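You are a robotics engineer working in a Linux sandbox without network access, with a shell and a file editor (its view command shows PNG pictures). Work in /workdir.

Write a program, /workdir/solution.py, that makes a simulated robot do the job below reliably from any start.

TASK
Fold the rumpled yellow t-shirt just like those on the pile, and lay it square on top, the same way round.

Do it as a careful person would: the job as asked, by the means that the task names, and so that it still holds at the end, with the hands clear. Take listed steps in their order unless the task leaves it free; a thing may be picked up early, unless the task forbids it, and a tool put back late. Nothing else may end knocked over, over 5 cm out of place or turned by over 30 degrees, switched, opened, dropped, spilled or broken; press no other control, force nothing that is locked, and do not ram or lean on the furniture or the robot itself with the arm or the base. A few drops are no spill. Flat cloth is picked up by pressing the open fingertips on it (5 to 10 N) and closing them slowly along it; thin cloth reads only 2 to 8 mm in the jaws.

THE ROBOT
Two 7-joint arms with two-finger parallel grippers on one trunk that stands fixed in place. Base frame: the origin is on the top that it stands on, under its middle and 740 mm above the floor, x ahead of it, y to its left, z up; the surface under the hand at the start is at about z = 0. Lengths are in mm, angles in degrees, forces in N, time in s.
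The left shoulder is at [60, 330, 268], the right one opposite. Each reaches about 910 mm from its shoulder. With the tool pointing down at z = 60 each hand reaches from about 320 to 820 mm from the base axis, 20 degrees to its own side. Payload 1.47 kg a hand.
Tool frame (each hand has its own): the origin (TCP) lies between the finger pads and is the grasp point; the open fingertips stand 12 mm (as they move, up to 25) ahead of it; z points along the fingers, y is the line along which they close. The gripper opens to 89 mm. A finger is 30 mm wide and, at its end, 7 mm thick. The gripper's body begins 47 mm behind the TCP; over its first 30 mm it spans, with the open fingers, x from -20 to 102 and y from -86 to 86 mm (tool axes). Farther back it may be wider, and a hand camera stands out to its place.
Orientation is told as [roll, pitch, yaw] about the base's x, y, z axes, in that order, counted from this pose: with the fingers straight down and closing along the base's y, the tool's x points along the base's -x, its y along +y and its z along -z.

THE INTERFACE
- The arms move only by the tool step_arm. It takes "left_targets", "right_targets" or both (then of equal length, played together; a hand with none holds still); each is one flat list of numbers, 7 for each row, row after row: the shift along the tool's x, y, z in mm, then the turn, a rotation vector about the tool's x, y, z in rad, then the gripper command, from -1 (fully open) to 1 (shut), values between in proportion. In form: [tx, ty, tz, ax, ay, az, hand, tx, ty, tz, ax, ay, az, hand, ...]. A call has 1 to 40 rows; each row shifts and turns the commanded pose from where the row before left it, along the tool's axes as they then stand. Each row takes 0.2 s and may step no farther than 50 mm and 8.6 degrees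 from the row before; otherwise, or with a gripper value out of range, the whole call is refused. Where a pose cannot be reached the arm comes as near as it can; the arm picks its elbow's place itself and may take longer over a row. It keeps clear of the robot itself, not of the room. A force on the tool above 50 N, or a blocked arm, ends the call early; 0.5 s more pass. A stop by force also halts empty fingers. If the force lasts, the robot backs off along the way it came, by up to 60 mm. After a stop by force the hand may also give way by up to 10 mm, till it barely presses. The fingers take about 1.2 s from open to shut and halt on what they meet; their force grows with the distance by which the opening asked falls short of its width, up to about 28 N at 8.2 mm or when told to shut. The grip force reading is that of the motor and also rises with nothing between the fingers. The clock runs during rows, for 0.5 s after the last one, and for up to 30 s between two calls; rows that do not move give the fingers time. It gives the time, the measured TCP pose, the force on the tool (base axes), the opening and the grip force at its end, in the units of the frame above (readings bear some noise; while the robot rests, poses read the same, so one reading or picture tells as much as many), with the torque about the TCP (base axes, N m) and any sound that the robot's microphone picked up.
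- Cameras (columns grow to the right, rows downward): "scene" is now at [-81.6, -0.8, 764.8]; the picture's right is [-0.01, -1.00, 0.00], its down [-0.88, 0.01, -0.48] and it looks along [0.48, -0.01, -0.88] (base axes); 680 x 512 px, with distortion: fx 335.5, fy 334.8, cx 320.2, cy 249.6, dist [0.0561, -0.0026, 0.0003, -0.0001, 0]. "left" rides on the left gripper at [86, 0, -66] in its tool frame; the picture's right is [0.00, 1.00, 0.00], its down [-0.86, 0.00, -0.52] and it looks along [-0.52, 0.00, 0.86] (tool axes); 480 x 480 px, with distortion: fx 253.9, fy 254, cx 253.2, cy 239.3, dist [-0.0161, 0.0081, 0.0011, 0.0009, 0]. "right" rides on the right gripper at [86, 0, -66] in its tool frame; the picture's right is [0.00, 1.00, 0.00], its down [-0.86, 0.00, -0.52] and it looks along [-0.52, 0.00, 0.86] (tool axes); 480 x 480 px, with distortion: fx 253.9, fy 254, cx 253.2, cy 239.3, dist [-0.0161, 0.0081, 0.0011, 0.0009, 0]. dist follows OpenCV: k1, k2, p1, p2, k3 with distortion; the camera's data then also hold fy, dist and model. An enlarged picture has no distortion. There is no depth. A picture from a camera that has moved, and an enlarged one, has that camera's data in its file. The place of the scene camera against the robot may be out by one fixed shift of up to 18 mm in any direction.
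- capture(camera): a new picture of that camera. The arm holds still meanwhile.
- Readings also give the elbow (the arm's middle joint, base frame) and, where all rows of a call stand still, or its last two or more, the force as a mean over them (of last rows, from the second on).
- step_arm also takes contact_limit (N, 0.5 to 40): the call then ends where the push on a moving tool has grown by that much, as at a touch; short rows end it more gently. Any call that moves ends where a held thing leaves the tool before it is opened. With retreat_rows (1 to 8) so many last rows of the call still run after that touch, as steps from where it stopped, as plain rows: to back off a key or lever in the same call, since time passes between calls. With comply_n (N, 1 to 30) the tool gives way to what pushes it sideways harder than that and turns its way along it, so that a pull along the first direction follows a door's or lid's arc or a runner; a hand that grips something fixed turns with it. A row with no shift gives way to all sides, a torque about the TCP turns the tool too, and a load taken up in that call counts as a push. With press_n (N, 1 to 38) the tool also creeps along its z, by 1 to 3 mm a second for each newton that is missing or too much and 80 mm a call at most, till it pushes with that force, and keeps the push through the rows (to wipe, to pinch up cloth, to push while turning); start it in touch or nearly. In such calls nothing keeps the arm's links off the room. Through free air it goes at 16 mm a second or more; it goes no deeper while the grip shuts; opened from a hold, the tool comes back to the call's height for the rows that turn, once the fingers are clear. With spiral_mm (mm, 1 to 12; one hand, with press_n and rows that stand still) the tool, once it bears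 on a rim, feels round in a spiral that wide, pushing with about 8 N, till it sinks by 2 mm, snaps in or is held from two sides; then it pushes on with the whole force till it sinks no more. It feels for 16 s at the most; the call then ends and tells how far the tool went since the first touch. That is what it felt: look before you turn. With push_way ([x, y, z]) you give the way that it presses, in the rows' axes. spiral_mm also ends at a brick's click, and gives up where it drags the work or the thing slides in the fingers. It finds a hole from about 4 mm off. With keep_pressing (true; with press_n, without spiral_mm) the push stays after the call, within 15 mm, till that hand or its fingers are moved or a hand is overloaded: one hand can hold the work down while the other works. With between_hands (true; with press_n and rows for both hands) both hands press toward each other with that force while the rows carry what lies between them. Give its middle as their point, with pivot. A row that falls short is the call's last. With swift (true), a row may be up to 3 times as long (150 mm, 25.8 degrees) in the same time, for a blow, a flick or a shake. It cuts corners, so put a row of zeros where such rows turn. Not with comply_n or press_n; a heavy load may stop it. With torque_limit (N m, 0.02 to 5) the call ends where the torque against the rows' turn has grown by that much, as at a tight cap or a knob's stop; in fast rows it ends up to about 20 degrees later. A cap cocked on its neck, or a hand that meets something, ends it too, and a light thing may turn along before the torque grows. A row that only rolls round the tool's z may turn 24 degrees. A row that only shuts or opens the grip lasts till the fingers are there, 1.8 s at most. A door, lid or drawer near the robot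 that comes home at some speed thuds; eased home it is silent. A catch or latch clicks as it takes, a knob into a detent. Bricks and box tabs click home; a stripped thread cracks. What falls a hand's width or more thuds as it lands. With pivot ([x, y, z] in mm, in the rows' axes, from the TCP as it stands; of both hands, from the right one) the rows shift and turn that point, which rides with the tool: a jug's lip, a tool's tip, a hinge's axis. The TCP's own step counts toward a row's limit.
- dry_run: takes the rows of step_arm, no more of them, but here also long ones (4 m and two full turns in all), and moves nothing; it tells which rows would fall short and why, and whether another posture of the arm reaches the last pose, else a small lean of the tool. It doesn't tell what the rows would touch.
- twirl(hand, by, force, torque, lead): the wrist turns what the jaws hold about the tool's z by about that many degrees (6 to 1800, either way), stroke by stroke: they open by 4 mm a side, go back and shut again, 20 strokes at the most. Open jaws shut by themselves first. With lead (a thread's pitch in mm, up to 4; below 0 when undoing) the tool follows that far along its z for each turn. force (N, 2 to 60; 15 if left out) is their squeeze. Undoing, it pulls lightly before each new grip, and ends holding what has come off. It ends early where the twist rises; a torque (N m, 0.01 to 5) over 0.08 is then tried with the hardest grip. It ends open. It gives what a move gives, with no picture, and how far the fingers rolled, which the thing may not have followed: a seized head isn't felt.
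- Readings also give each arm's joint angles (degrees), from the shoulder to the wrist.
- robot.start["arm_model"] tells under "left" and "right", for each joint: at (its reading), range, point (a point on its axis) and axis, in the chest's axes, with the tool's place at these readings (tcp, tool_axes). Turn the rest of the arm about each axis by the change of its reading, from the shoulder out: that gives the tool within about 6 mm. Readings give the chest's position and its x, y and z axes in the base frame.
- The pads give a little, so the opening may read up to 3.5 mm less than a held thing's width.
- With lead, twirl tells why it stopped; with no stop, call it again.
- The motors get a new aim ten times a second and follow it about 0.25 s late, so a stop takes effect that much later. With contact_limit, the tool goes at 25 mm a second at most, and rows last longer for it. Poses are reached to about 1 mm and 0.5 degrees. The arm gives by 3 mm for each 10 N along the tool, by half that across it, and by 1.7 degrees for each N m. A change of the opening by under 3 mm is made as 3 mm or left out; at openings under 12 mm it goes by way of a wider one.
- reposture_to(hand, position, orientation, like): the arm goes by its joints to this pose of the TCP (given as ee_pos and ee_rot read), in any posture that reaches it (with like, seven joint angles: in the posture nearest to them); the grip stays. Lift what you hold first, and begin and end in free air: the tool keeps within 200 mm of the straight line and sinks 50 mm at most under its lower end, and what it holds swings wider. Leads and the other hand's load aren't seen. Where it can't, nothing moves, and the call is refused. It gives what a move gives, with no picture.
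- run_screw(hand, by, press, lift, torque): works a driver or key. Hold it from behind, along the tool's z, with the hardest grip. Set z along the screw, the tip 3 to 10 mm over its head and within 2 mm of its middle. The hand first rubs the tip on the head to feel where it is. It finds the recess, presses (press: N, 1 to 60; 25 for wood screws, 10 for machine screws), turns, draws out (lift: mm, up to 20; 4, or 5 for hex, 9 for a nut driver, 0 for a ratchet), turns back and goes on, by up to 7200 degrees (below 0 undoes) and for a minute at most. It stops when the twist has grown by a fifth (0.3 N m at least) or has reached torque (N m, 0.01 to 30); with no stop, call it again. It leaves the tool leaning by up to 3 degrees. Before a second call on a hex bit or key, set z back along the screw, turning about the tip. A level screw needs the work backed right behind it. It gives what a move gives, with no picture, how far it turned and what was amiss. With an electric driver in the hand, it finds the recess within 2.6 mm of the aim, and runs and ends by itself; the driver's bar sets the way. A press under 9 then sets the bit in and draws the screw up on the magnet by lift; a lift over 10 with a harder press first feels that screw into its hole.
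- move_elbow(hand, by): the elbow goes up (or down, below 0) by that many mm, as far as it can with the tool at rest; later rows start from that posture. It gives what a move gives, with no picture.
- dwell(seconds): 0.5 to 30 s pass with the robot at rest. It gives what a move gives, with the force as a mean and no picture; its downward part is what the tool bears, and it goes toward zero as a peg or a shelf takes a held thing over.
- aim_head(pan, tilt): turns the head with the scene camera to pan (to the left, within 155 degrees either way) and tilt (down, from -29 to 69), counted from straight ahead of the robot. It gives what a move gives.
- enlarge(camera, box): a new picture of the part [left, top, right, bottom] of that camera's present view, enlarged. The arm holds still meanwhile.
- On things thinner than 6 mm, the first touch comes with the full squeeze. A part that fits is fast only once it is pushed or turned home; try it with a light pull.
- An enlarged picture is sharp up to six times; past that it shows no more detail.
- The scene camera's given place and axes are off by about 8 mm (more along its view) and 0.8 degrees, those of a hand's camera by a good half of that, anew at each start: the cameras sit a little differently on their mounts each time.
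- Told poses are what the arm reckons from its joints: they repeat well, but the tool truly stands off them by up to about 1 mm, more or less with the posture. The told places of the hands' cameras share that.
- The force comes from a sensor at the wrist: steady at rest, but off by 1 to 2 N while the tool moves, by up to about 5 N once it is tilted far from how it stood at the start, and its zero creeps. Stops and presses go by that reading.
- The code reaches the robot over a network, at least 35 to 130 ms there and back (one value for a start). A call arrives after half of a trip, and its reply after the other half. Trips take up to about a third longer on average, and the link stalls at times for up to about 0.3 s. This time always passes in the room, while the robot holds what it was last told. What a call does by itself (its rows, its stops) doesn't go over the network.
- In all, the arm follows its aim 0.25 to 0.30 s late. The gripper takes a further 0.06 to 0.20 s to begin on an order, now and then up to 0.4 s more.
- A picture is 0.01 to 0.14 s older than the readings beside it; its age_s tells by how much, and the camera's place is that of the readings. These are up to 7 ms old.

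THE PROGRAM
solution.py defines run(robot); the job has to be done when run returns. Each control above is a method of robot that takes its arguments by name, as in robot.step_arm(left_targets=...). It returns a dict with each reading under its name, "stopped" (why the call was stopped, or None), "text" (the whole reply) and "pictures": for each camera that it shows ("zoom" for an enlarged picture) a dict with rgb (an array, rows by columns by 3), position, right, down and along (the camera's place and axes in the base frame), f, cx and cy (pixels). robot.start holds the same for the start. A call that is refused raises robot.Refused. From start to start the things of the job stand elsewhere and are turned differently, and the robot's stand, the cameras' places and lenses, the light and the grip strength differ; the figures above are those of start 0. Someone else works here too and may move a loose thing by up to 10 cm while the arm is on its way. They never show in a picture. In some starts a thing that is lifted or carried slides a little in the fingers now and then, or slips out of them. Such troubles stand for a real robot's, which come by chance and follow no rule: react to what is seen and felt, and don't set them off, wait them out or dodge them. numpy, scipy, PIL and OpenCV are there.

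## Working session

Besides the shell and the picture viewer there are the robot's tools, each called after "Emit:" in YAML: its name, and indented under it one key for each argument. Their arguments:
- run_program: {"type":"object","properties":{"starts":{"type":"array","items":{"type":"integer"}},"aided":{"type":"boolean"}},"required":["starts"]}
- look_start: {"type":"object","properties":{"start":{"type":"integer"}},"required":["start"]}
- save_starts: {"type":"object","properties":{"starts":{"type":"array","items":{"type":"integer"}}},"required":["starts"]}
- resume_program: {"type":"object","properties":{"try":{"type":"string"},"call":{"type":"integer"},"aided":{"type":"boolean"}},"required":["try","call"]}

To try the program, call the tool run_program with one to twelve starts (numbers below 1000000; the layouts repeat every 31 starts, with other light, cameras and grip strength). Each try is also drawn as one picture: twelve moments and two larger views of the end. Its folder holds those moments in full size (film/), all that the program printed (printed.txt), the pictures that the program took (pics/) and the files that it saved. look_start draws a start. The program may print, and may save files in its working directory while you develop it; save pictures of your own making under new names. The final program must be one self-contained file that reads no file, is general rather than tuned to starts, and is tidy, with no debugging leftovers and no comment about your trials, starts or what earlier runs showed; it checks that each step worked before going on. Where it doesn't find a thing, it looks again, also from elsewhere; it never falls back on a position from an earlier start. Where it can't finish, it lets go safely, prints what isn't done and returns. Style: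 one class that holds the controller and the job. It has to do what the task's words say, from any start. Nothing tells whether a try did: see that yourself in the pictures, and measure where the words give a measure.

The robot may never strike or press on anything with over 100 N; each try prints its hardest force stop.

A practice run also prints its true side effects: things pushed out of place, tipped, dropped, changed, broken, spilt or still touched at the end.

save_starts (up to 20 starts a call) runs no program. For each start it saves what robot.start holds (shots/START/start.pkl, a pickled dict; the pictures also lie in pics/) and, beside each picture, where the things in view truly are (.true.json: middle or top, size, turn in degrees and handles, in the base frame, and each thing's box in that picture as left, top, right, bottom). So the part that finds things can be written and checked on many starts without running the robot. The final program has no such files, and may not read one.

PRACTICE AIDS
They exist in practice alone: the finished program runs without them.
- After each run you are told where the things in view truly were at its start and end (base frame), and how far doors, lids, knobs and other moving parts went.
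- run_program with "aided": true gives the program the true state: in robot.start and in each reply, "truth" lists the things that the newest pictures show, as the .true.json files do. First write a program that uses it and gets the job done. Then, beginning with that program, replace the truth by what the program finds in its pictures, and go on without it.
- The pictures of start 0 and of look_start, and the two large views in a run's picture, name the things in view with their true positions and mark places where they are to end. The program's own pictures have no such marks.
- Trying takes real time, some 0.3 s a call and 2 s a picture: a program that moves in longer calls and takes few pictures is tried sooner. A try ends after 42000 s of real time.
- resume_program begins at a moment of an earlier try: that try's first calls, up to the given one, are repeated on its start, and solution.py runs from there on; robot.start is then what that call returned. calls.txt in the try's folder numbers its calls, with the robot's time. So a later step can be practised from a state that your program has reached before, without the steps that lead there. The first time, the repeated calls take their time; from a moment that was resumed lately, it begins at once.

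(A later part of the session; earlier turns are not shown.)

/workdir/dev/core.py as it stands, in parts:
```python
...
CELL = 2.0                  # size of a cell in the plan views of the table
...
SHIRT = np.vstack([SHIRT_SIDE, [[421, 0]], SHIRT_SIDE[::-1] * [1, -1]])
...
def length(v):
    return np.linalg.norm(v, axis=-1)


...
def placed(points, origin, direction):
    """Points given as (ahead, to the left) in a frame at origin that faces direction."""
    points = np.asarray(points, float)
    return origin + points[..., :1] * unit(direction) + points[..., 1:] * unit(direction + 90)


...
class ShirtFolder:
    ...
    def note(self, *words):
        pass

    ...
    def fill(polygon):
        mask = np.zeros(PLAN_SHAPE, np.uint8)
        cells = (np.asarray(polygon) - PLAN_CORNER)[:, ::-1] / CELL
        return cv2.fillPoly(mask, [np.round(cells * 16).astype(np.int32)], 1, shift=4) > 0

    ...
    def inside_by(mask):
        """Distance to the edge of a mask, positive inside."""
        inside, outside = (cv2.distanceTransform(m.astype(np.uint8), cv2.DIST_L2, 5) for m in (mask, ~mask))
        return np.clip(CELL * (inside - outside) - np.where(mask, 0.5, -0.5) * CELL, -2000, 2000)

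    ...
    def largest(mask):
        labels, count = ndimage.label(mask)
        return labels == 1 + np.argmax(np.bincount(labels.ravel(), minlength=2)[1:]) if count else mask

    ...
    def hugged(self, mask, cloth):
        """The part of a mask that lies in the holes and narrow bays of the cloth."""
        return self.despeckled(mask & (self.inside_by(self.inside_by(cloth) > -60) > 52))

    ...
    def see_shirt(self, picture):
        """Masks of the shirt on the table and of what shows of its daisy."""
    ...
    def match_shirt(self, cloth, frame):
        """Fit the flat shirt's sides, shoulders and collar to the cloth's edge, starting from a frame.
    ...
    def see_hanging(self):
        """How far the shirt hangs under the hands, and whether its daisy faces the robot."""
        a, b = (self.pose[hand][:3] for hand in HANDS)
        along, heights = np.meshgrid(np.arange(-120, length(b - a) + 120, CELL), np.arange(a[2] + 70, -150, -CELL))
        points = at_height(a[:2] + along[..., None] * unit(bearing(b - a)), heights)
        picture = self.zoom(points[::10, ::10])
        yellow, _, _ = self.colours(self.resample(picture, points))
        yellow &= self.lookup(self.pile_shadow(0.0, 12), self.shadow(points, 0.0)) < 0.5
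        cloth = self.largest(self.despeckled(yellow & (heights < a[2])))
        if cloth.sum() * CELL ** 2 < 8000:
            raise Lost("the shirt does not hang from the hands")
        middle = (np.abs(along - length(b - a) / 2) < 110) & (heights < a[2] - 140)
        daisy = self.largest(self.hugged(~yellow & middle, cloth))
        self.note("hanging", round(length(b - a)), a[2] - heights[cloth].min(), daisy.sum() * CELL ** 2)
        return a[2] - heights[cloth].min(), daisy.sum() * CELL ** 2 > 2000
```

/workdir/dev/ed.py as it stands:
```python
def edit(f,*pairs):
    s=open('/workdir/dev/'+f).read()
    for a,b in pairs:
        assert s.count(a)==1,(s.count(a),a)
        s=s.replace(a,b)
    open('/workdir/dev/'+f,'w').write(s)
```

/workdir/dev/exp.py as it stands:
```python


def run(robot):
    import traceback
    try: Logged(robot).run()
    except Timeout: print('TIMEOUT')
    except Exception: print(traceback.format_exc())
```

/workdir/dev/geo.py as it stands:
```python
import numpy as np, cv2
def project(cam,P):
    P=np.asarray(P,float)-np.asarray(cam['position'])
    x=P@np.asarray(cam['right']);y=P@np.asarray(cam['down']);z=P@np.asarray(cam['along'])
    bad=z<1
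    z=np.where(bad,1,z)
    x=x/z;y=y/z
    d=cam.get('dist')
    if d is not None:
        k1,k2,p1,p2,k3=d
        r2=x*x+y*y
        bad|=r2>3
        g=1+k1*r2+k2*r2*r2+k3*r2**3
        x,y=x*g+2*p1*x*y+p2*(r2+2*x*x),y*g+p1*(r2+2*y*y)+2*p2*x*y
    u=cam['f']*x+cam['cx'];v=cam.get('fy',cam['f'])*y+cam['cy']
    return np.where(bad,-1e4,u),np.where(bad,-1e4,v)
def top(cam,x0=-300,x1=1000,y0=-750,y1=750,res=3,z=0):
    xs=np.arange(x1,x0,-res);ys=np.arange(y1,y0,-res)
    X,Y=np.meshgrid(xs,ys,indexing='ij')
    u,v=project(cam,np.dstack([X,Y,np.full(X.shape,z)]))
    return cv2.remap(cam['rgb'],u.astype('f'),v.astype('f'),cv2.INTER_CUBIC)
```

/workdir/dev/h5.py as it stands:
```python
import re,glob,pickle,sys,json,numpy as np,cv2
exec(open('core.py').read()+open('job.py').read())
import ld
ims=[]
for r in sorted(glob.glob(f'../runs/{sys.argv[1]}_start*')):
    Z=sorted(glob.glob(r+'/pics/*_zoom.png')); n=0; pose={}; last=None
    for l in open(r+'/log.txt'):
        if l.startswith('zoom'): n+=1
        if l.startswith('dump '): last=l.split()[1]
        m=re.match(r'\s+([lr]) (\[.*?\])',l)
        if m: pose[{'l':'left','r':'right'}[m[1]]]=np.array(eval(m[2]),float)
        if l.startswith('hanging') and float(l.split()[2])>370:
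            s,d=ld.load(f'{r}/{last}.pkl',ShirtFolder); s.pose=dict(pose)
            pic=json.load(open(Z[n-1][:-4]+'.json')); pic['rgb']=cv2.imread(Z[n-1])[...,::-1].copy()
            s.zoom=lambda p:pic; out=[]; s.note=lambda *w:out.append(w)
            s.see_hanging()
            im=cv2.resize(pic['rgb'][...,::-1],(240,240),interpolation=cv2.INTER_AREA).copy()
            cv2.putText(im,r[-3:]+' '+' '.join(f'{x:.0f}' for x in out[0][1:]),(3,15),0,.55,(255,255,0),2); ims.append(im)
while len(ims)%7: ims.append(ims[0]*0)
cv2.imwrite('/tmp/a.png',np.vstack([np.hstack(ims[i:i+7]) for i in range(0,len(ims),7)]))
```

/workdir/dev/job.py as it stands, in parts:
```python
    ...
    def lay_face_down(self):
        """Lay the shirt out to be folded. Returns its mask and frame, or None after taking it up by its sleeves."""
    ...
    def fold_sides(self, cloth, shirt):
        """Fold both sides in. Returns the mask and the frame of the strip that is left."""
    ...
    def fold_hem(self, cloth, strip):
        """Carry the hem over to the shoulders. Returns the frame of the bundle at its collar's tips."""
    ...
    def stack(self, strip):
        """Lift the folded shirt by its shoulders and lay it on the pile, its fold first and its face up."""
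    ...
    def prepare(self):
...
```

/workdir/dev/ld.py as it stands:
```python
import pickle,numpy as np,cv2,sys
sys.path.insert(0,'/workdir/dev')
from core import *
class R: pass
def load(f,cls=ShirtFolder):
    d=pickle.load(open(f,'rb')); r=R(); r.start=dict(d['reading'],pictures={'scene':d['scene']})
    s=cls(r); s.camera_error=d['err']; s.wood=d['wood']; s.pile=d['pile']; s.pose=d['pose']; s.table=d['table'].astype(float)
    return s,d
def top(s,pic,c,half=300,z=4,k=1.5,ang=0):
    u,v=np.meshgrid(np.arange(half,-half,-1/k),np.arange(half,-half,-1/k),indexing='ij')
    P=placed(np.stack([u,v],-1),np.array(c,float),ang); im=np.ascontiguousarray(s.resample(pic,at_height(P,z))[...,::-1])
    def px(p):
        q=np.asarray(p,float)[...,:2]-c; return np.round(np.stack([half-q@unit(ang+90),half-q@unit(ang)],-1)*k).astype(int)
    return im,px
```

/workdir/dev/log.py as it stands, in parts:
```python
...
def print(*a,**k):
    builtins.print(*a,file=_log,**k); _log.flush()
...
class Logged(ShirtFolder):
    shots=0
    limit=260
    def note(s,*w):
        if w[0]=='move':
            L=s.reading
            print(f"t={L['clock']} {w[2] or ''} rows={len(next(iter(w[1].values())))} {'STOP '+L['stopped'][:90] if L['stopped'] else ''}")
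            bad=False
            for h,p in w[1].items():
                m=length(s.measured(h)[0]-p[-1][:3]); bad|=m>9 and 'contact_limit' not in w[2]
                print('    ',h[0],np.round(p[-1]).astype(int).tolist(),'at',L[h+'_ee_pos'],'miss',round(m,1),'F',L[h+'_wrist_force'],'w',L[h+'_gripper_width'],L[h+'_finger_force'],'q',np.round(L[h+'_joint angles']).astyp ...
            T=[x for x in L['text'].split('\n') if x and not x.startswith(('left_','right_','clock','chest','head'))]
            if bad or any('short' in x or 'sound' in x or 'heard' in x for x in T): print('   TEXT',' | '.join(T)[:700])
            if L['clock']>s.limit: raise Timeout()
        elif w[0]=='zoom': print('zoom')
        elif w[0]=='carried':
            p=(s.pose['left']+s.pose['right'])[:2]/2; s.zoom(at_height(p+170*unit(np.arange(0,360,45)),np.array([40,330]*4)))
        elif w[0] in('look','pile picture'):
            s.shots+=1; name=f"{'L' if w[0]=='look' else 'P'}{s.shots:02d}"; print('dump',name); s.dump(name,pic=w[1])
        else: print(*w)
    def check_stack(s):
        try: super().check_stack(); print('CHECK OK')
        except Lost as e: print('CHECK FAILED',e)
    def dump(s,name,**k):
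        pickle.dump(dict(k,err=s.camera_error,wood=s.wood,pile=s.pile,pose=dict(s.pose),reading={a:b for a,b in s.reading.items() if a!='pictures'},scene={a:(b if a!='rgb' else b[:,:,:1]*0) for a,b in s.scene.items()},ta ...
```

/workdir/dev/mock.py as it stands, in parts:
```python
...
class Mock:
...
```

View /tmp/a.png

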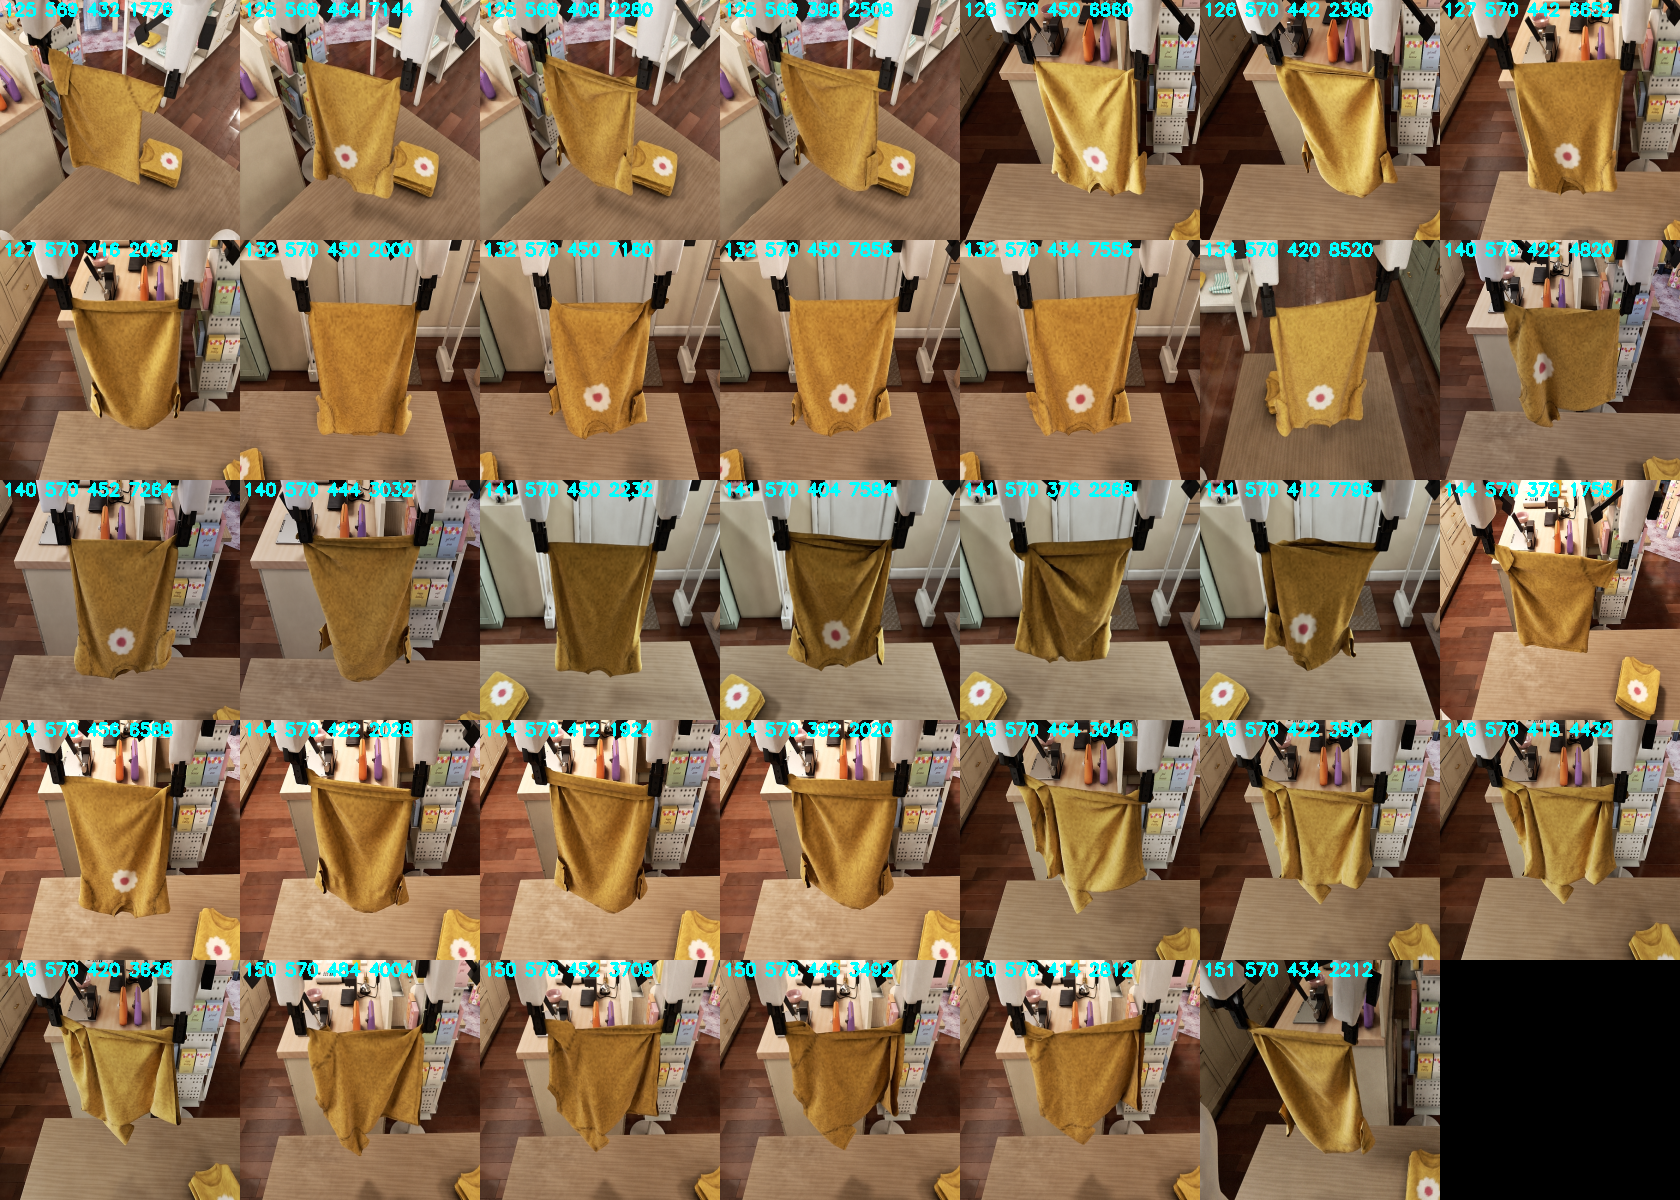

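```bash
cd /workdir/dev; PYTHONPATH=. python3 - <<'E'
from ed import edit
edit('core.py',('''        daisy = self.largest(self.hugged(~yellow & middle, cloth))
        self.note("hanging", round(length(b - a)), a[2] - heights[cloth].min(), daisy.sum() * CELL ** 2)
        return a[2] - heights[cloth].min(), daisy.sum() * CELL ** 2 > 2000''','''        radius = self.inside_by(self.hugged(~yellow & middle, cloth)).max()
        self.note("hanging", round(length(b - a)), a[2] - heights[cloth].min(), radius)
        return a[2] - heights[cloth].min(), radius > 27'''))
E
sed -i "s/ims.append(im)$/ims.append(im); print(r[-3:],out[0][1:])/" h5.py; python3 h5.py 016 | tr '\n' ';' | sed 's/np.float..//g'
```

```text
125 (569, (432.0), (4.599999904632568));125 (569, (464.0), (40.568992614746094));125 (569, (408.0), (10.199999809265137));125 (569, (398.0), (12.18139934539795));126 (570, (450.0), (41.362796783447266));126 (570, (442.0), (5.0));127 (570, (442.0), (41.38759231567383));127 (570, (416.0), (6.19379997253418));132 (570, (450.0), (7.787599563598633));132 (570, (450.0), (41.77519226074219));132 (570, (450.0), (44.150394439697266));132 (570, (434.0), (42.16279220581055));134 (570, (420.0), (34.968994140625));140 (570, (422.0), (31.756595611572266));140 (570, (452.0), (42.181396484375));140 (570, (444.0), (5.393799781799316));141 (570, (450.0), (7.0));141 (570, (404.0), (41.38759231567383));141 (570, (376.0), (11.393799781799316));141 (570, (412.0), (42.550392150878906));144 (570, (378.0), (3.0));144 (570, (456.0), (38.19999313354492));144 (570, (422.0), (3.3937997817993164));144 (570, (412.0), (3.3937997817993164));144 (570, (392.0), (5.0));146 (570, (464.0), (12.18139934539795));146 (570, (422.0), (11.393799781799316));146 (570, (418.0), (14.18139934539795));146 (570, (420.0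), (8.993799209594727));150 (570, (484.0), (9.787599563598633));150 (570, (452.0), (10.587599754333496));150 (570, (446.0), (10.199999809265137));150 (570, (414.0), (9.0));151 (570, (434.0), (7.787599563598633));
```

```bash
cd /workdir/dev; sed -i 's/radius > 27/radius > 24/' core.py; cat m2.py; sed -n 1,200p mock.py | grep -n "def \|class " ; python3 -m pyflakes --version
```

```text
import mock,sys,os,runpy,shutil,numpy as np,traceback
st=int(sys.argv[1]); out=f'/tmp/mock/start{st}'; shutil.rmtree(out,ignore_errors=True); os.makedirs(out); os.chdir(out)
G={}; exec(open('/workdir/solution.py').read().replace('> 478','> 400'),G)
if len(sys.argv)>2:
    m=mock.Mock(st,out,flat=np.array([400,0,0.])); s=G['Logged'](m); s.prepare()
    c,d=s.look(G['placed'](G['SHIRT'],np.array([185,0]),0)); sh,ok=s.flat_frame(c,d,np.array([185,0,0.])); print(sh,ok)
    for f in (lambda:s.stack(*s.measure_strip(s.tuck_sides(sh),sh)),lambda:s.stack(np.r_[sh[:2]+[208,0],0],177),s.check_stack,s.take_off_pile,s.put_down,s.take_tip,s.put_down):
        try: f()
        except G['Lost'] as e: print('lost',e)
else:
    m=mock.Mock(st,out); G['run'](m)
print(m.clock,len(m.issues))
10:def mesh(h=26):
23:def layouts():
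25:class Refused(Exception): pass
26:class Mock:
28:    def __init__(s,start,out=None,flat=None):
54:    def floor(s,X):
57:    def sim(s,old,dur):
84:    def truth(s):
87:    def reading(s,stopped=None):
93:    def issue(s,*a): s.issues.append(a); print('MOCK!',round(s.clock,1),*a)
94:    def step_arm(s,left_targets=None,right_targets=None,swift=False,contact_limit=None,press_n=None,**kw):
132:    def dry_run(s,**kw): return {'text':'ok'}
133:    def dwell(s,seconds): s.sim(s.cur,seconds); return s.reading()
134:    def reposture_to(s,hand,position,orientation,like):
136:    def aim_head(s,pan,tilt):
139:    def render(s,cam):
143:        def px(P): return np.round(np.clip(np.stack(project(c,P),-1),-5000,5000)*16).astype('int32')
144:        def poly(P,col,hull=False):
170:    def capture(s,camera):
172:    def enlarge(s,camera,box):
python3.13: No module named pyflakes
```

```bash
cd /workdir/dev; cat core.py job.py log.py exp.py > ../solution.py; cat > m2.py <<'E'
import mock,sys,os,runpy,shutil,numpy as np,traceback
st=int(sys.argv[1]); out=f'/tmp/mock/start{st}'; shutil.rmtree(out,ignore_errors=True); os.makedirs(out); os.chdir(out)
G={}; exec(open('/workdir/solution.py').read(),G)
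if len(sys.argv)>2:
    m=mock.Mock(st,out,flat=np.array([400,0,0.])); s=G['Logged'](m); s.limit=2000; s.prepare(); fr=np.array([185,0,0.])
    c,d=s.look(G['placed'](G['SHIRT'],np.array([185,0]),0)); sh,ok=s.match_shirt(c,fr); print(sh,ok)
    strip=s.fill(G['placed'](np.array([[0,88],[440,88],[440,-88],[0,-88]]),sh[:2],sh[2]))
    def fake():
        look=s.look; s.look=lambda a:(strip,strip); s.fold_side=lambda *a:strip
        try: print(s.fold_sides(c,sh)[1])
        finally: s.look=look; del s.fold_side
    def retake():
        s.lay_by_hem=lambda *a:(c,c); s.place_to_fold=lambda:fr; print(s.lay_face_down()); del s.lay_by_hem,s.place_to_fold
    for f in (retake,s.put_down,lambda:s.fold_sides(c,sh),fake,lambda:s.fold_hem(strip,sh),lambda:s.stack(sh),s.check_stack,s.take_off_pile,s.put_down,s.take_tip,s.put_down):
        try: f()
        except G['Lost'] as e: print('lost',e)
else:
    m=mock.Mock(st,out); G['run'](m)
print(m.clock,len(m.issues))
E
(timeout 550 python3 m2.py 8 f > /tmp/ma.txt 2>&1 & timeout 550 python3 m2.py 9 > /tmp/mb.txt 2>&1; wait); tail -30 /tmp/ma.txt | cut -c1-200; tail /tmp/mb.txt| cut -c1-200; grep -v "^ \|^t=\|^zoom\|^dump\|^place" /tmp/mock/start9/log.txt | cut -c1-160 | tail -40
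```

```text
[178.00285578   0.30899279  -0.25      ] 1.0
None
[178.59194438   0.93878926  -0.48873103]
101.60000000000059 0
149.19999999999993 0
edge 359.5 527 445.5
pile [ 389.3 -363.3   24.7] 0.99 daisy [ 347. -383.]
pile [ 389.3 -363.3   24.7] 1.0 daisy [ 348. -383.]
pile [ 389.3 -363.3   24.7] 0.99 daisy [ 347. -383.]
take {'left': [456.0, 22.0, 30.0, 25.0, 0.0, 0.0, 50.0]} 25
take {'right': [320.0, 210.0, 30.0, 101.0, 0.0, -0.0, 50.0]} 37
hanging 288 218.0 3.3937997817993164
hem? [384. 112.] [ 184. -140.] [1.35 0.93 0.07]
take {'left': [364.0, 110.0, 31.0, 6.0, 0.0, 0.0, 50.0]} 31
hanging 303 460.0 11.0
pile [ 389.3 -363.3   24.7] 0.99 daisy [ 347. -383.]
flat [682.   7. 185.] 0.61 0.824 0.0
take {'left': [329.0, 177.0, 30.0, -85.0, -0.0, 0.0, 50.0], 'right': [366.0, -149.0, 30.0, 95.0, 0.0, -0.0, 50.0]} 37
hanging 392 296.0 10.587599754333496
hem? [ 514. -218.] [ 244. -192.] [0.46 0.72 0.71]
hem? [512. 126.] [244. 192.] [0.29 0.55 0.11]
take {'right': [496.0, 114.0, 30.0, 35.0, 0.0, 0.0, 50.0]} 32
hanging 258 446.0 6.19379997253418
pile [ 389.3 -363.3   24.7] 0.99 daisy [ 347. -383.]
flat [627.   7. 180.] 0.93 1.0 0.0
flap 1 32 128 49
flap 1 324 151 96
side 1 29 {'left': [301.0, -32.0, 33.0, -89.0, 0.0, -50.0, 0.0], 'right': [599.0, -53.0, 33.0, -44.0, 0.0, -50.0, 0.0]}
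edge 1 [93, 93, 93, 95, 93, 98, 92, 96, 94, 92, 93, 91, 95, 91, 85, 90, 88] [96. 90.]
flap -1 35 -133 76
flap -1 321 -153 103
side -1 30 {'left': [594.0, 46.0, 33.0, 45.0, -0.0, 50.0, 0.0], 'right': [303.0, 35.0, 33.0, 90.0, -0.0, 50.0, 0.0]}
edge 1 [93, 93, 93, 95, 93, 98, 92, 96, 94, 92, 93, 91, 93, 91, 85, 90, 88] [96. 89.]
edge -1 [-78, -80, -89, -84, -87, -85, -89, -85, -87, -85, -86, -86, -84, -86, -80, -86, -89] [-83. -86.]
strip 179.7 434 [179. 176.]
hem 32
dry ok
pair 82 {'left': [239.0, 65.0, 43.0, -90.0, 45.0, -10.0, 0.0], 'right': [240.0, -63.0, 44.0, -84.0, 45.0, 22.0, 0.0]}
bundle 240 438 -104 108
pile [ 389.3 -363.3   24.7] 0.99 daisy [ 347. -383.]
pile [ 389.3 -363.3   24.7] 1.0 daisy [ 348. -383.]
dry ok
pair 64 {'left': [422.0, -274.0, 96.0, -65.0, -37.0, -28.0, 0.0], 'right': [480.0, -400.0, 95.0, -65.0, -50.0, 1.0, 0.0]}
laid [] [(10, np.float64(648.0)), (15, np.float64(344.0)), (20, np.float64(152.0)), (25, np.float64(4.0)), (30, np.float64(0.0))]
CHECK FAILED the shirt does not lie square on the pile
```

```bash
cd /workdir/dev; sed -i 's/limit=260/limit=215/' log.py; cat core.py job.py log.py exp.py > ../solution.py; cp core.py core_v4.py; cp job.py job_v4.py
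```

```text
(no output)
```

Emit:
run_program:
  starts: [186,187,189,194,196,198,200,202,203,207,213,216]

```text
start 186: the program ran to its end; ended at 216 s after 90 calls; force stops 0; side effects: kt tee is still touched; picture: runs/017_start186/film.png
truly, at the start (base frame, mm): daisy t-shirt middle [276.0, -11.0, 26.0], its own corners (two of the hem, then the upper outer ends) [[295.0, -12.0, 1.0], [245.0, 32.0, 1.0], [213.0, 60.0, 5.0], [361.0, -61.0, 1.0]], the middle of its top edge [240.0, 98.0, 1.0], 24% lying open; folded daisy t-shirt middle [280.0, -264.0, 52.0], turned -119.0 degrees; folded daisy t-shirt middle [285.0, -259.0, 31.0], turned -118.0 degrees; folded daisy t-shirt middle [277.0, -262.0, 10.0], turned -121.0 degrees
truly, at the end (base frame, mm): daisy t-shirt middle [311.0, 164.0, 63.0], its own corners (two of the hem, then the upper outer ends) [[325.0, 1.0, 2.0], [282.0, 112.0, 22.0], [304.0, 349.0, 231.0], [274.0, -15.0, 8.0]], the middle of its top edge [238.0, 222.0, 47.0], 29% lying open; folded daisy t-shirt middle [285.0, -259.0, 31.0], turned -118.0 degrees; folded daisy t-shirt middle [277.0, -262.0, 10.0], turned -121.0 degrees; folded daisy t-shirt middle [280.0, -264.0, 52.0], turned -119.0 degrees

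start 187: the program ran to its end; ended at 217 s after 95 calls; force stops 1, the hardest at 50 N; side effects: kt tee is still touched; picture: runs/017_start187/film.png
truly, at the start (base frame, mm): daisy t-shirt middle [190.0, -10.0, 26.0], its own corners (two of the hem, then the upper outer ends) [[208.0, -5.0, 1.0], [148.0, 23.0, 1.0], [109.0, 41.0, 5.0], [286.0, -33.0, 1.0]], the middle of its top edge [125.0, 85.0, 1.0], 23% lying open; folded daisy t-shirt middle [518.0, -266.0, 52.0], turned -22.0 degrees; folded daisy t-shirt middle [518.0, -262.0, 31.0], turned -20.0 degrees; folded daisy t-shirt middle [521.0, -268.0, 10.0], turned -23.0 degrees
truly, at the end (base frame, mm): daisy t-shirt middle [319.0, -148.0, 253.0], its own corners (two of the hem, then the upper outer ends) [[379.0, -123.0, 19.0], [367.0, -147.0, 185.0], [303.0, -197.0, 503.0], [364.0, -170.0, 57.0]], the middle of its top edge [271.0, -185.0, 285.0], 9% lying open

start 189: the program ran to its end; ended at 216 s after 85 calls; force stops 0; side effects: none; picture: runs/017_start189/film.png
truly, at the start (base frame, mm): daisy t-shirt middle [295.0, -15.0, 26.0], its own corners (two of the hem, then the upper outer ends) [[313.0, -21.0, 1.0], [277.0, 35.0, 1.0], [253.0, 71.0, 5.0], [364.0, -86.0, 1.0]], the middle of its top edge [290.0, 100.0, 1.0], 24% lying open; folded daisy t-shirt middle [302.0, -350.0, 52.0], turned -87.0 degrees; folded daisy t-shirt middle [309.0, -342.0, 31.0], turned -86.0 degrees; folded daisy t-shirt middle [304.0, -350.0, 10.0], turned -88.0 degrees
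truly, at the end (base frame, mm): daisy t-shirt middle [391.0, 7.0, 5.0], its own corners (two of the hem, then the upper outer ends) [[620.0, 154.0, 3.0], [608.0, -138.0, 22.0], [258.0, -187.0, 7.0], [311.0, 180.0, 1.0]], the middle of its top edge [194.0, -2.0, 2.0], 90% lying open; folded daisy t-shirt middle [302.0, -350.0, 52.0], turned -87.0 degrees; folded daisy t-shirt middle [309.0, -342.0, 31.0], turned -86.0 degrees; folded daisy t-shirt middle [304.0, -350.0, 10.0], turned -88.0 degrees

start 194: the program ran to its end; ended at 217 s after 93 calls; force stops 0; side effects: kt tee is still touched; picture: runs/017_start194/film.png
truly, at the start (base frame, mm): daisy t-shirt middle [329.0, 126.0, 26.0], its own corners (two of the hem, then the upper outer ends) [[310.0, 126.0, 1.0], [361.0, 83.0, 1.0], [393.0, 56.0, 5.0], [243.0, 174.0, 1.0]], the middle of its top edge [367.0, 17.0, 1.0], 24% lying open; folded daisy t-shirt middle [305.0, 484.0, 52.0], turned 111.0 degrees; folded daisy t-shirt middle [302.0, 481.0, 31.0], turned 112.0 degrees
truly, at the end (base frame, mm): daisy t-shirt middle [364.0, 14.0, 7.0], its own corners (two of the hem, then the upper outer ends) [[393.0, 87.0, 2.0], [270.0, 229.0, 46.0], [591.0, 109.0, 3.0], [261.0, -255.0, 21.0]], the middle of its top edge [482.0, -126.0, 2.0], 70% lying open; folded daisy t-shirt middle [302.0, 481.0, 31.0], turned 112.0 degrees; folded daisy t-shirt middle [305.0, 484.0, 52.0], turned 111.0 degrees; folded daisy t-shirt middle [304.0, 486.0, 10.0], turned 110.0 degrees

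start 196: the program ran to its end; ended at 217 s after 88 calls; force stops 0; side effects: kt tee is still touched; picture: runs/017_start196/film.png
truly, at the start (base frame, mm): daisy t-shirt middle [311.0, 39.0, 26.0], its own corners (two of the hem, then the upper outer ends) [[323.0, 53.0, 1.0], [257.0, 42.0, 1.0], [216.0, 35.0, 5.0], [403.0, 73.0, 1.0]], the middle of its top edge [203.0, 80.0, 1.0], 24% lying open; folded daisy t-shirt middle [687.0, 127.0, 52.0], turned 5.0 degrees
truly, at the end (base frame, mm): daisy t-shirt middle [311.0, -48.0, 7.0], its own corners (two of the hem, then the upper outer ends) [[547.0, -104.0, 16.0], [442.0, 158.0, 17.0], [154.0, 144.0, 7.0], [246.0, -264.0, 14.0]], the middle of its top edge [282.0, -80.0, 6.0], 69% lying open; folded daisy t-shirt middle [677.0, 134.0, 31.0], turned 6.0 degrees; folded daisy t-shirt middle [687.0, 127.0, 52.0], turned 5.0 degrees; folded daisy t-shirt middle [685.0, 129.0, 10.0], turned 4.0 degrees

start 198: the program ran to its end; ended at 220 s after 88 calls; force stops 0; side effects: kt tee is still touched; picture: runs/017_start198/film.png
truly, at the start (base frame, mm): daisy t-shirt middle [395.0, -13.0, 26.0], its own corners (two of the hem, then the upper outer ends) [[409.0, -26.0, 1.0], [401.0, 40.0, 1.0], [395.0, 82.0, 5.0], [426.0, -106.0, 1.0]], the middle of its top edge [441.0, 93.0, 1.0], 24% lying open; folded daisy t-shirt middle [261.0, -313.0, 52.0], turned -88.0 degrees; folded daisy t-shirt middle [268.0, -306.0, 31.0], turned -87.0 degrees; folded daisy t-shirt middle [262.0, -315.0, 10.0], turned -90.0 degrees
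truly, at the end (base frame, mm): daisy t-shirt middle [455.0, 115.0, 6.0], its own corners (two of the hem, then the upper outer ends) [[383.0, 379.0, 13.0], [527.0, 167.0, 13.0], [364.0, -133.0, 18.0], [631.0, 246.0, 7.0]], the middle of its top edge [566.0, -8.0, 2.0], 61% lying open; folded daisy t-shirt middle [268.0, -306.0, 31.0], turned -87.0 degrees; folded daisy t-shirt middle [261.0, -313.0, 52.0], turned -88.0 degrees; folded daisy t-shirt middle [262.0, -315.0, 10.0], turned -90.0 degrees

start 200: the program ran to its end; ended at 217 s after 89 calls; force stops 0; side effects: kt tee is still touched; picture: runs/017_start200/film.png
truly, at the start (base frame, mm): daisy t-shirt middle [239.0, 87.0, 26.0], its own corners (two of the hem, then the upper outer ends) [[257.0, 83.0, 1.0], [215.0, 135.0, 1.0], [188.0, 167.0, 5.0], [315.0, 24.0, 1.0]], the middle of its top edge [221.0, 201.0, 1.0], 24% lying open; folded daisy t-shirt middle [367.0, -277.0, 52.0], turned -96.0 degrees; folded daisy t-shirt middle [372.0, -276.0, 31.0], turned -95.0 degrees; folded daisy t-shirt middle [366.0, -284.0, 10.0], turned -97.0 degrees
truly, at the end (base frame, mm): daisy t-shirt middle [398.0, 71.0, 6.0], its own corners (two of the hem, then the upper outer ends) [[548.0, 269.0, 20.0], [576.0, -25.0, 3.0], [326.0, -98.0, 15.0], [235.0, 172.0, 18.0]], the middle of its top edge [208.0, 25.0, 3.0], 77% lying open; folded daisy t-shirt middle [372.0, -276.0, 31.0], turned -95.0 degrees; folded daisy t-shirt middle [366.0, -284.0, 10.0], turned -97.0 degrees; folded daisy t-shirt middle [367.0, -277.0, 52.0], turned -96.0 degrees

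start 202: the program ran to its end; ended at 221 s after 95 calls; force stops 0; side effects: kt tee is still touched; picture: runs/017_start202/film.png
truly, at the start (base frame, mm): daisy t-shirt middle [266.0, -58.0, 26.0], its own corners (two of the hem, then the upper outer ends) [[285.0, -58.0, 1.0], [232.0, -17.0, 1.0], [198.0, 8.0, 5.0], [355.0, -101.0, 1.0]], the middle of its top edge [222.0, 48.0, 1.0], 24% lying open; folded daisy t-shirt middle [301.0, -444.0, 52.0], turned -94.0 degrees; folded daisy t-shirt middle [307.0, -442.0, 31.0], turned -93.0 degrees; folded daisy t-shirt middle [301.0, -450.0, 10.0], turned -96.0 degrees
truly, at the end (base frame, mm): daisy t-shirt middle [320.0, -8.0, 16.0], its own corners (two of the hem, then the upper outer ends) [[262.0, 112.0, 12.0], [227.0, -78.0, 27.0], [313.0, -32.0, 18.0], [308.0, 41.0, 9.0]], the middle of its top edge [223.0, -9.0, 2.0], 25% lying open; folded daisy t-shirt middle [307.0, -442.0, 31.0], turned -93.0 degrees; folded daisy t-shirt middle [301.0, -444.0, 52.0], turned -94.0 degrees; folded daisy t-shirt middle [301.0, -450.0, 10.0], turned -96.0 degrees

start 203: the program ran to its end; ended at 216 s after 93 calls; force stops 0; side effects: none; picture: runs/017_start203/film.png
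truly, at the start (base frame, mm): daisy t-shirt middle [315.0, -62.0, 26.0], its own corners (two of the hem, then the upper outer ends) [[299.0, -51.0, 1.0], [318.0, -115.0, 1.0], [331.0, -155.0, 5.0], [269.0, 26.0, 1.0]], the middle of its top edge [287.0, -173.0, 1.0], 24% lying open; folded daisy t-shirt middle [391.0, 372.0, 52.0], turned 61.0 degrees; folded daisy t-shirt middle [386.0, 366.0, 31.0], turned 62.0 degrees; folded daisy t-shirt middle [394.0, 369.0, 10.0], turned 60.0 degrees
truly, at the end (base frame, mm): daisy t-shirt middle [408.0, -20.0, 7.0], its own corners (two of the hem, then the upper outer ends) [[208.0, -174.0, 2.0], [187.0, 90.0, 14.0], [538.0, 124.0, 11.0], [463.0, -159.0, 1.0]], the middle of its top edge [604.0, -13.0, 3.0], 75% lying open; folded daisy t-shirt middle [391.0, 372.0, 52.0], turned 61.0 degrees; folded daisy t-shirt middle [386.0, 366.0, 31.0], turned 62.0 degrees; folded daisy t-shirt middle [394.0, 369.0, 10.0], turned 60.0 degrees

start 207: the program ran to its end; ended at 215 s after 97 calls; force stops 0; side effects: kt tee is still touched; picture: runs/017_start207/film.png
truly, at the start (base frame, mm): daisy t-shirt middle [333.0, 43.0, 26.0], its own corners (two of the hem, then the upper outer ends) [[350.0, 34.0, 1.0], [323.0, 96.0, 1.0], [305.0, 134.0, 5.0], [391.0, -37.0, 1.0]], the middle of its top edge [346.0, 157.0, 1.0], 24% lying open; folded daisy t-shirt middle [396.0, -252.0, 52.0], turned -97.0 degrees; folded daisy t-shirt middle [402.0, -252.0, 31.0], turned -96.0 degrees; folded daisy t-shirt middle [395.0, -260.0, 10.0], turned -98.0 degrees
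truly, at the end (base frame, mm): daisy t-shirt middle [323.0, 151.0, 7.0], its own corners (two of the hem, then the upper outer ends) [[508.0, -24.0, 5.0], [520.0, 264.0, 18.0], [268.0, 407.0, 13.0], [212.0, -72.0, 4.0]], the middle of its top edge [314.0, 157.0, 6.0], 66% lying open; folded daisy t-shirt middle [402.0, -252.0, 31.0], turned -96.0 degrees; folded daisy t-shirt middle [396.0, -252.0, 52.0], turned -97.0 degrees; folded daisy t-shirt middle [395.0, -260.0, 10.0], turned -98.0 degrees

start 213: the program ran to its end; ended at 216 s after 83 calls; force stops 0; side effects: kt tee is still touched; picture: runs/017_start213/film.png
truly, at the start (base frame, mm): daisy t-shirt middle [271.0, 116.0, 26.0], its own corners (two of the hem, then the upper outer ends) [[285.0, 104.0, 1.0], [275.0, 170.0, 1.0], [267.0, 211.0, 5.0], [305.0, 24.0, 1.0]], the middle of its top edge [313.0, 223.0, 1.0], 24% lying open; folded daisy t-shirt middle [380.0, -116.0, 52.0], turned -100.0 degrees; folded daisy t-shirt middle [386.0, -119.0, 31.0], turned -99.0 degrees; folded daisy t-shirt middle [379.0, -123.0, 10.0], turned -102.0 degrees
truly, at the end (base frame, mm): daisy t-shirt middle [398.0, 173.0, 5.0], its own corners (two of the hem, then the upper outer ends) [[661.0, 278.0, 14.0], [566.0, -13.0, 8.0], [219.0, 30.0, 7.0], [308.0, 297.0, 17.0]], the middle of its top edge [213.0, 230.0, 2.0], 88% lying open; folded daisy t-shirt middle [386.0, -119.0, 31.0], turned -99.0 degrees; folded daisy t-shirt middle [380.0, -116.0, 52.0], turned -100.0 degrees; folded daisy t-shirt middle [379.0, -123.0, 10.0], turned -102.0 degrees

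start 216: the program ran to its end; ended at 218 s after 89 calls; force stops 0; side effects: kt tee is still touched; picture: runs/017_start216/film.png
truly, at the start (base frame, mm): daisy t-shirt middle [351.0, 123.0, 26.0], its own corners (two of the hem, then the upper outer ends) [[370.0, 122.0, 1.0], [320.0, 166.0, 1.0], [288.0, 194.0, 5.0], [436.0, 73.0, 1.0]], the middle of its top edge [316.0, 232.0, 1.0], 24% lying open; folded daisy t-shirt middle [367.0, -325.0, 52.0], turned -63.0 degrees; folded daisy t-shirt middle [369.0, -323.0, 31.0], turned -61.0 degrees; folded daisy t-shirt middle [368.0, -331.0, 10.0], turned -64.0 degrees
truly, at the end (base frame, mm): daisy t-shirt middle [421.0, 8.0, 7.0], its own corners (two of the hem, then the upper outer ends) [[603.0, 178.0, 28.0], [564.0, -112.0, 10.0], [339.0, -147.0, 22.0], [318.0, 137.0, 15.0]], the middle of its top edge [250.0, -19.0, 5.0], 68% lying open; folded daisy t-shirt middle [369.0, -323.0, 31.0], turned -61.0 degrees; folded daisy t-shirt middle [367.0, -325.0, 52.0], turned -63.0 degrees; folded daisy t-shirt middle [368.0, -331.0, 10.0], turned -64.0 degrees
```

```bash
cd /workdir/runs; for r in 017_start*; do echo "=== $r"; awk '/^t=/{t=$1} !/^ |^t=|^zoom|^place|^pile|^fingertip|^calib|^edge [0-9.]+ [0-9]+ [0-9.]+$|^hem\?|^dry|^take/{print t, $0}' $r/log.txt | cut -c1-150 | grep -v "dump P" | tr '\n' '|' | sed 's/|t=[0-9.]* dump /|/g' | fold -w 4000; echo; done
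```

```text
=== 017_start186
t=19.4 dump L02|L03|t=49.7 hanging 439 194.0 15.0|L04|t=69.6 hanging 371 432.0 9.0|L05|t=92.1 hanging 504 332.0 6.19379997253418|L06|t=119.0 hanging 348 440.0 12.18139934539795|t=119.0 Starting over: the shirt does not come to lie flat.|L07|L08|t=159.9 hanging 514 238.0 3.3937997817993164|L09|t=175.7 Starting over: stopped in row 5 (left hand): the held thing left the tool; the commanded pose is now the measured one.|L10|L11|t=215.6 TIMEOUT|
=== 017_start187
t=17.3 dump L02|L03|t=46.4 hanging 486 326.0 5.0|L04|t=70.7 hanging 298 448.0 39.0|L05|t=97.2 hanging 277 430.0 4.599999904632568|L06|t=108.9 flat [562. 100. 222.] 0.66 0.987 0.0|t=113.9 Starting over: stopped in row 9 (right hand): the force on the tool passed its limit at 50 N (the readings are from after the stop); the comma|L07|L08|t=144.3 hanging 531 294.0 5.0|L09|t=160.1 Starting over: a pinch caught nothing.|L10|L11|t=191.9 hanging 545 306.0 4.599999904632568|L12|t=213.2 Starting over: the shirt slipped out of the fingers.|t=216.7 TIMEOUT|
=== 017_start189
t=17.0 dump L02|L03|t=47.1 hanging 434 284.0 9.0|L04|t=67.6 hanging 296 404.0 5.393799781799316|L05|t=78.9 flat [663.  24. 190.] 0.46 0.75 332.0|t=94.4 hanging 422 350.0 4.599999904632568|L06|t=121.6 hanging 305 440.0 40.544193267822266|L07|t=154.2 hanging 270 416.0 13.0|L08|t=167.1 flat [667.   5. 176.] 0.78 0.976 0.0|t=179.3 hanging 345 352.0 3.3937997817993164|L09|t=204.5 hanging 318 458.0 4.599999904632568|t=216.3 TIMEOUT|
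=== 017_start194
t=18.7 dump L02|L03|t=46.6 hanging 459 294.0 5.0|L04|t=66.5 hanging 295 428.0 7.399999618530273|L05|t=91.8 hanging 290 412.0 35.78759765625|L06|t=103.1 flat [125.  21.  -3.] 0.68 0.971 0.0|t=122.2 hanging 396 380.0 4.599999904632568|L07|t=148.0 hanging 324 446.0 42.550392150878906|L08|t=159.5 flat [164.  10.  -5.] 0.92 1.0 0.0|t=159.5 flap 1 17 140 73|t=159.5 flap 1 320 207 207|t=159.5 side 1 28 {'left': [181.0, 57.0, 33.0, -50.0, 4.0, 50.0, 0.0], 'right': [484.0, -36.0, 33.0, 85.0, 4.0, 50.0, 0.0]}|L09|t=176.8 edge 1 [73, 76, 78, 78, 79, 79, 79, 79, 78, 78, 78, 78, 75, 75, 73, 71, 72] [79. 74.]|t=176.8 Starting over: a side of the shirt does not lie spread out.|L10|L11|t=210.8 hanging 482 314.0 6.19379997253418|t=216.5 TIMEOUT|
=== 017_start196
t=16.7 dump L02|L03|t=46.8 hanging 424 278.0 5.0|L04|t=66.2 hanging 439 300.0 9.393799781799316|L05|t=86.3 hanging 299 458.0 15.0|L06|t=115.7 hanging 276 424.0 33.756595611572266|L07|t=128.9 flat [ 87.   2. -22.] 0.56 0.927 0.0|t=148.6 hanging 427 348.0 11.393799781799316|L08|t=167.7 hanging 295 462.0 39.393798828125|L09|t=179.6 flat [103. -17. -24.] 0.65 0.977 0.0|t=196.8 hanging 433 372.0 15.0|L10|t=217.0 TIMEOUT|
=== 017_start198
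t=17.6 dump L02|L03|t=48.5 hanging 436 268.0 11.787599563598633|L04|t=73.8 hanging 307 396.0 3.3937997817993164|L05|t=86.5 flat [ 619. -110.  149.] 0.53 0.779 468.0|t=99.7 hanging 257 362.0 5.0|L06|t=124.8 hanging 327 422.0 39.793792724609375|L07|t=155.9 hanging 289 406.0 4.599999904632568|L08|t=168.7 flat [ 605. -133.  135.] 0.76 1.0 0.0|t=168.7 Starting over: a side of the shirt does not lie spread out.|L09|L10|t=200.9 hanging 537 308.0 3.3937997817993164|L11|t=220.2 TIMEOUT|
=== 017_start200
t=17.3 dump L02|L03|t=48.7 hanging 472 276.0 7.399999618530273|L04|t=68.5 hanging 292 450.0 22.968997955322266|L05|t=81.9 flat [609. 100. 179.] 0.57 0.979 4308.0|t=102.0 hanging 325 368.0 3.3937997817993164|L06|t=123.9 hanging 296 438.0 25.0|L07|t=151.5 hanging 286 330.0 7.393799781799316|L08|t=173.5 hanging 279 464.0 39.75039291381836|L09|t=200.6 hanging 281 400.0 9.787599563598633|L10|t=212.9 flat [624. 134. 195.] 0.76 1.0 0.0|t=212.9 flap 1 58 124 41|t=212.9 flap 1 337 172 136|t=212.9 side 1 39 {'left': [588.0, 58.0, 33.0, -30.0, 13.0, -48.0, 0.0], 'right': [300.0, 31.0, 33.0, -75.0, 13.0, -48.0, 0.0]}|t=216.5 TIMEOUT|
=== 017_start202
t=17.1 dump L02|L03|t=48.7 hanging 464 256.0 9.0|L04|t=68.8 hanging 283 434.0 27.0|L05|t=94.1 hanging 300 344.0 8.993799209594727|L06|t=115.8 hanging 477 282.0 11.0|L07|t=140.1 hanging 306 426.0 5.393799781799316|L08|t=153.0 flat [632.  -4. 180.] 0.88 1.0 0.0|t=153.0 flap 1 31 134 62|t=153.0 flap 1 327 169 132|t=153.0 side 1 32 {'left': [302.0, -25.0, 33.0, -90.0, 0.0, -50.0, 0.0], 'right': [604.0, -58.0, 33.0, -45.0, 0.0, -50.0, 0.0]}|L09|t=169.0 edge 1 [78, 76, 78, 78, 77, 81, 83, 85, 85, 85, 81, 79, 77, 77, 75, 80, 79] [80. 80.]|t=169.0 flap -1 26 -127 29|t=169.0 flap -1 326 -171 125|t=169.0 side -1 31 {'left': [609.0, 74.0, 33.0, 45.0, -0.0,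 50.0, 0.0], 'right': [303.0, 21.0, 33.0, 90.0, -0.0, 50.0, 0.0]}|L10|t=187.4 edge 1 [72, 74, 76, 78, 77, 81, 83, 85, 85, 85, 82, 81, 79, 77, 75, 80, 78] [77. 81.]|t=187.4 edge -1 [-113, -109, -103, -97, -92, -86, -86, -82, -80, -78, -88, -88, -86, -72, -74, -77, -77] [-108.  -71.]|t=187.4 strip 183.5 438 [185. 152.]|t=187.4 hem 20|t=187.4 pair 82 {'left': [237.0, 55.0, 43.0, 83.0, 46.0, -19.0, 0.0], 'right': [244.0, -73.0, 44.0, 93.0, 44.0, 13.0, 0.0]}|L11|t=209.9 bundle 209 423 -118 97|t=209.9 pair 64 {'left': [363.0, -374.0, 96.0, -95.0, -46.0, -6.0, 0.0], 'right': [356.0, -521.0, 95.0, -95.0, -43.0, 26.0, 0.0]}|t=220.8 TIMEOUT|
=== 017_start203
t=16.7 dump L02|L03|t=45.6 hanging 474 332.0 7.0|L04|t=65.8 hanging 475 328.0 5.393799781799316|L05|t=86.1 hanging 318 442.0 20.193798065185547|L06|t=111.1 hanging 291 416.0 36.99379348754883|L07|t=122.1 flat [152. -13.   4.] 0.67 0.972 0.0|t=136.6 hanging 402 346.0 5.393799781799316|L08|t=156.8 hanging 301 422.0 38.97519302368164|L09|t=167.3 flat [164.  11.  -6.] 0.67 0.968 0.0|t=183.7 hanging 331 368.0 3.0|L10|t=203.8 hanging 296 436.0 40.99999237060547|t=215.7 TIMEOUT|
=== 017_start207
t=32.4 dump L02|L03|t=61.4 hanging 473 264.0 5.0|L04|t=84.9 hanging 296 464.0 20.575199127197266|L05|t=96.5 flat [604.   2. 147.] 0.56 0.961 3924.0|t=113.1 hanging 358 344.0 4.599999904632568|L06|t=134.1 hanging 295 430.0 19.375198364257812|L07|t=145.8 flat [687.  12. 160.] 0.51 0.835 368.0|t=161.0 hanging 421 302.0 14.18139934539795|L08|t=180.4 hanging 496 344.0 14.981399536132812|L09|t=200.3 hanging 515 338.0 5.393799781799316|L10|t=215.2 TIMEOUT|
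=== 017_start213
t=16.9 dump L02|L03|t=44.1 hanging 420 286.0 11.0|L04|t=67.3 hanging 298 416.0 7.0|L05|t=78.6 flat [651.  63. 156.] 0.5 0.915 1148.0|t=97.4 hanging 385 330.0 5.0|L06|t=122.5 hanging 325 452.0 40.5751953125|L07|t=152.3 hanging 306 394.0 5.0|L08|t=163.9 flat [670. 141. 165.] 0.66 0.968 0.0|t=181.7 hanging 360 336.0 5.393799781799316|L09|t=207.3 hanging 317 442.0 7.787599563598633|t=216.3 TIMEOUT|
=== 017_start216
t=17.5 dump L02|L03|t=47.9 hanging 455 258.0 11.393799781799316|L04|t=70.5 hanging 286 410.0 7.787599563598633|L05|t=82.3 flat [672.  18. 186.] 0.48 0.718 468.0|t=96.7 hanging 383 346.0 4.599999904632568|L06|t=122.4 hanging 308 488.0 24.575199127197266|L07|t=147.2 hanging 292 330.0 9.393799781799316|L08|t=171.5 hanging 272 446.0 34.19379425048828|L09|t=198.5 hanging 279 396.0 11.79379940032959|L10|t=210.2 flat [667.   8. 176.] 0.67 0.994 0.0|t=217.7 TIMEOUT|
```

```bash
cd /workdir/dev; cat > g1.py <<'E'
"""g1.py RUN kind : montage of dumps followed by a line starting with kind"""
import re,glob,pickle,sys,numpy as np,cv2
exec(open('core.py').read()+open('job.py').read())
import ld
ims=[]; kind=sys.argv[2]; k=float(sys.argv[4]) if len(sys.argv)>4 else .55; cols=int(sys.argv[3])
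for r in sorted(glob.glob(f'../runs/{sys.argv[1]}*')):
    last=None; pre=''
    for l in open(r+'/log.txt'):
        if l.startswith('dump L'): last=l.split()[1]
        if l.startswith('hanging'): pre=' '.join(l.split()[1:3])
        if l.startswith(kind) and last:
            s,d=ld.load(f'{r}/{last}.pkl',ShirtFolder)
            cloth,daisy=s.see_shirt(d['pic']); c=s.grid[cloth].mean(0); im,px=ld.top(s,d['pic'],c,300,k=k)
            if kind=='flat':
                f=np.array(re.findall(r'-?\d+\.?\d*',l)[:3],float); cv2.polylines(im,[px(placed(SHIRT,f[:2],f[2]))],True,(255,0,0),1)
            cv2.putText(im,r[-3:]+last+' '+pre+' '+' '.join(l.split(']')[-1].split()[:3]),(3,13),0,.45,(255,255,0),1); ims.append(im); last=None
while len(ims)%cols: ims.append(ims[0]*0)
cv2.imwrite('/tmp/a.png',np.vstack([np.hstack(ims[i:i+cols]) for i in range(0,len(ims),cols)]))
E
python3 g1.py 017 flat 6
```

```text
(no output)
```

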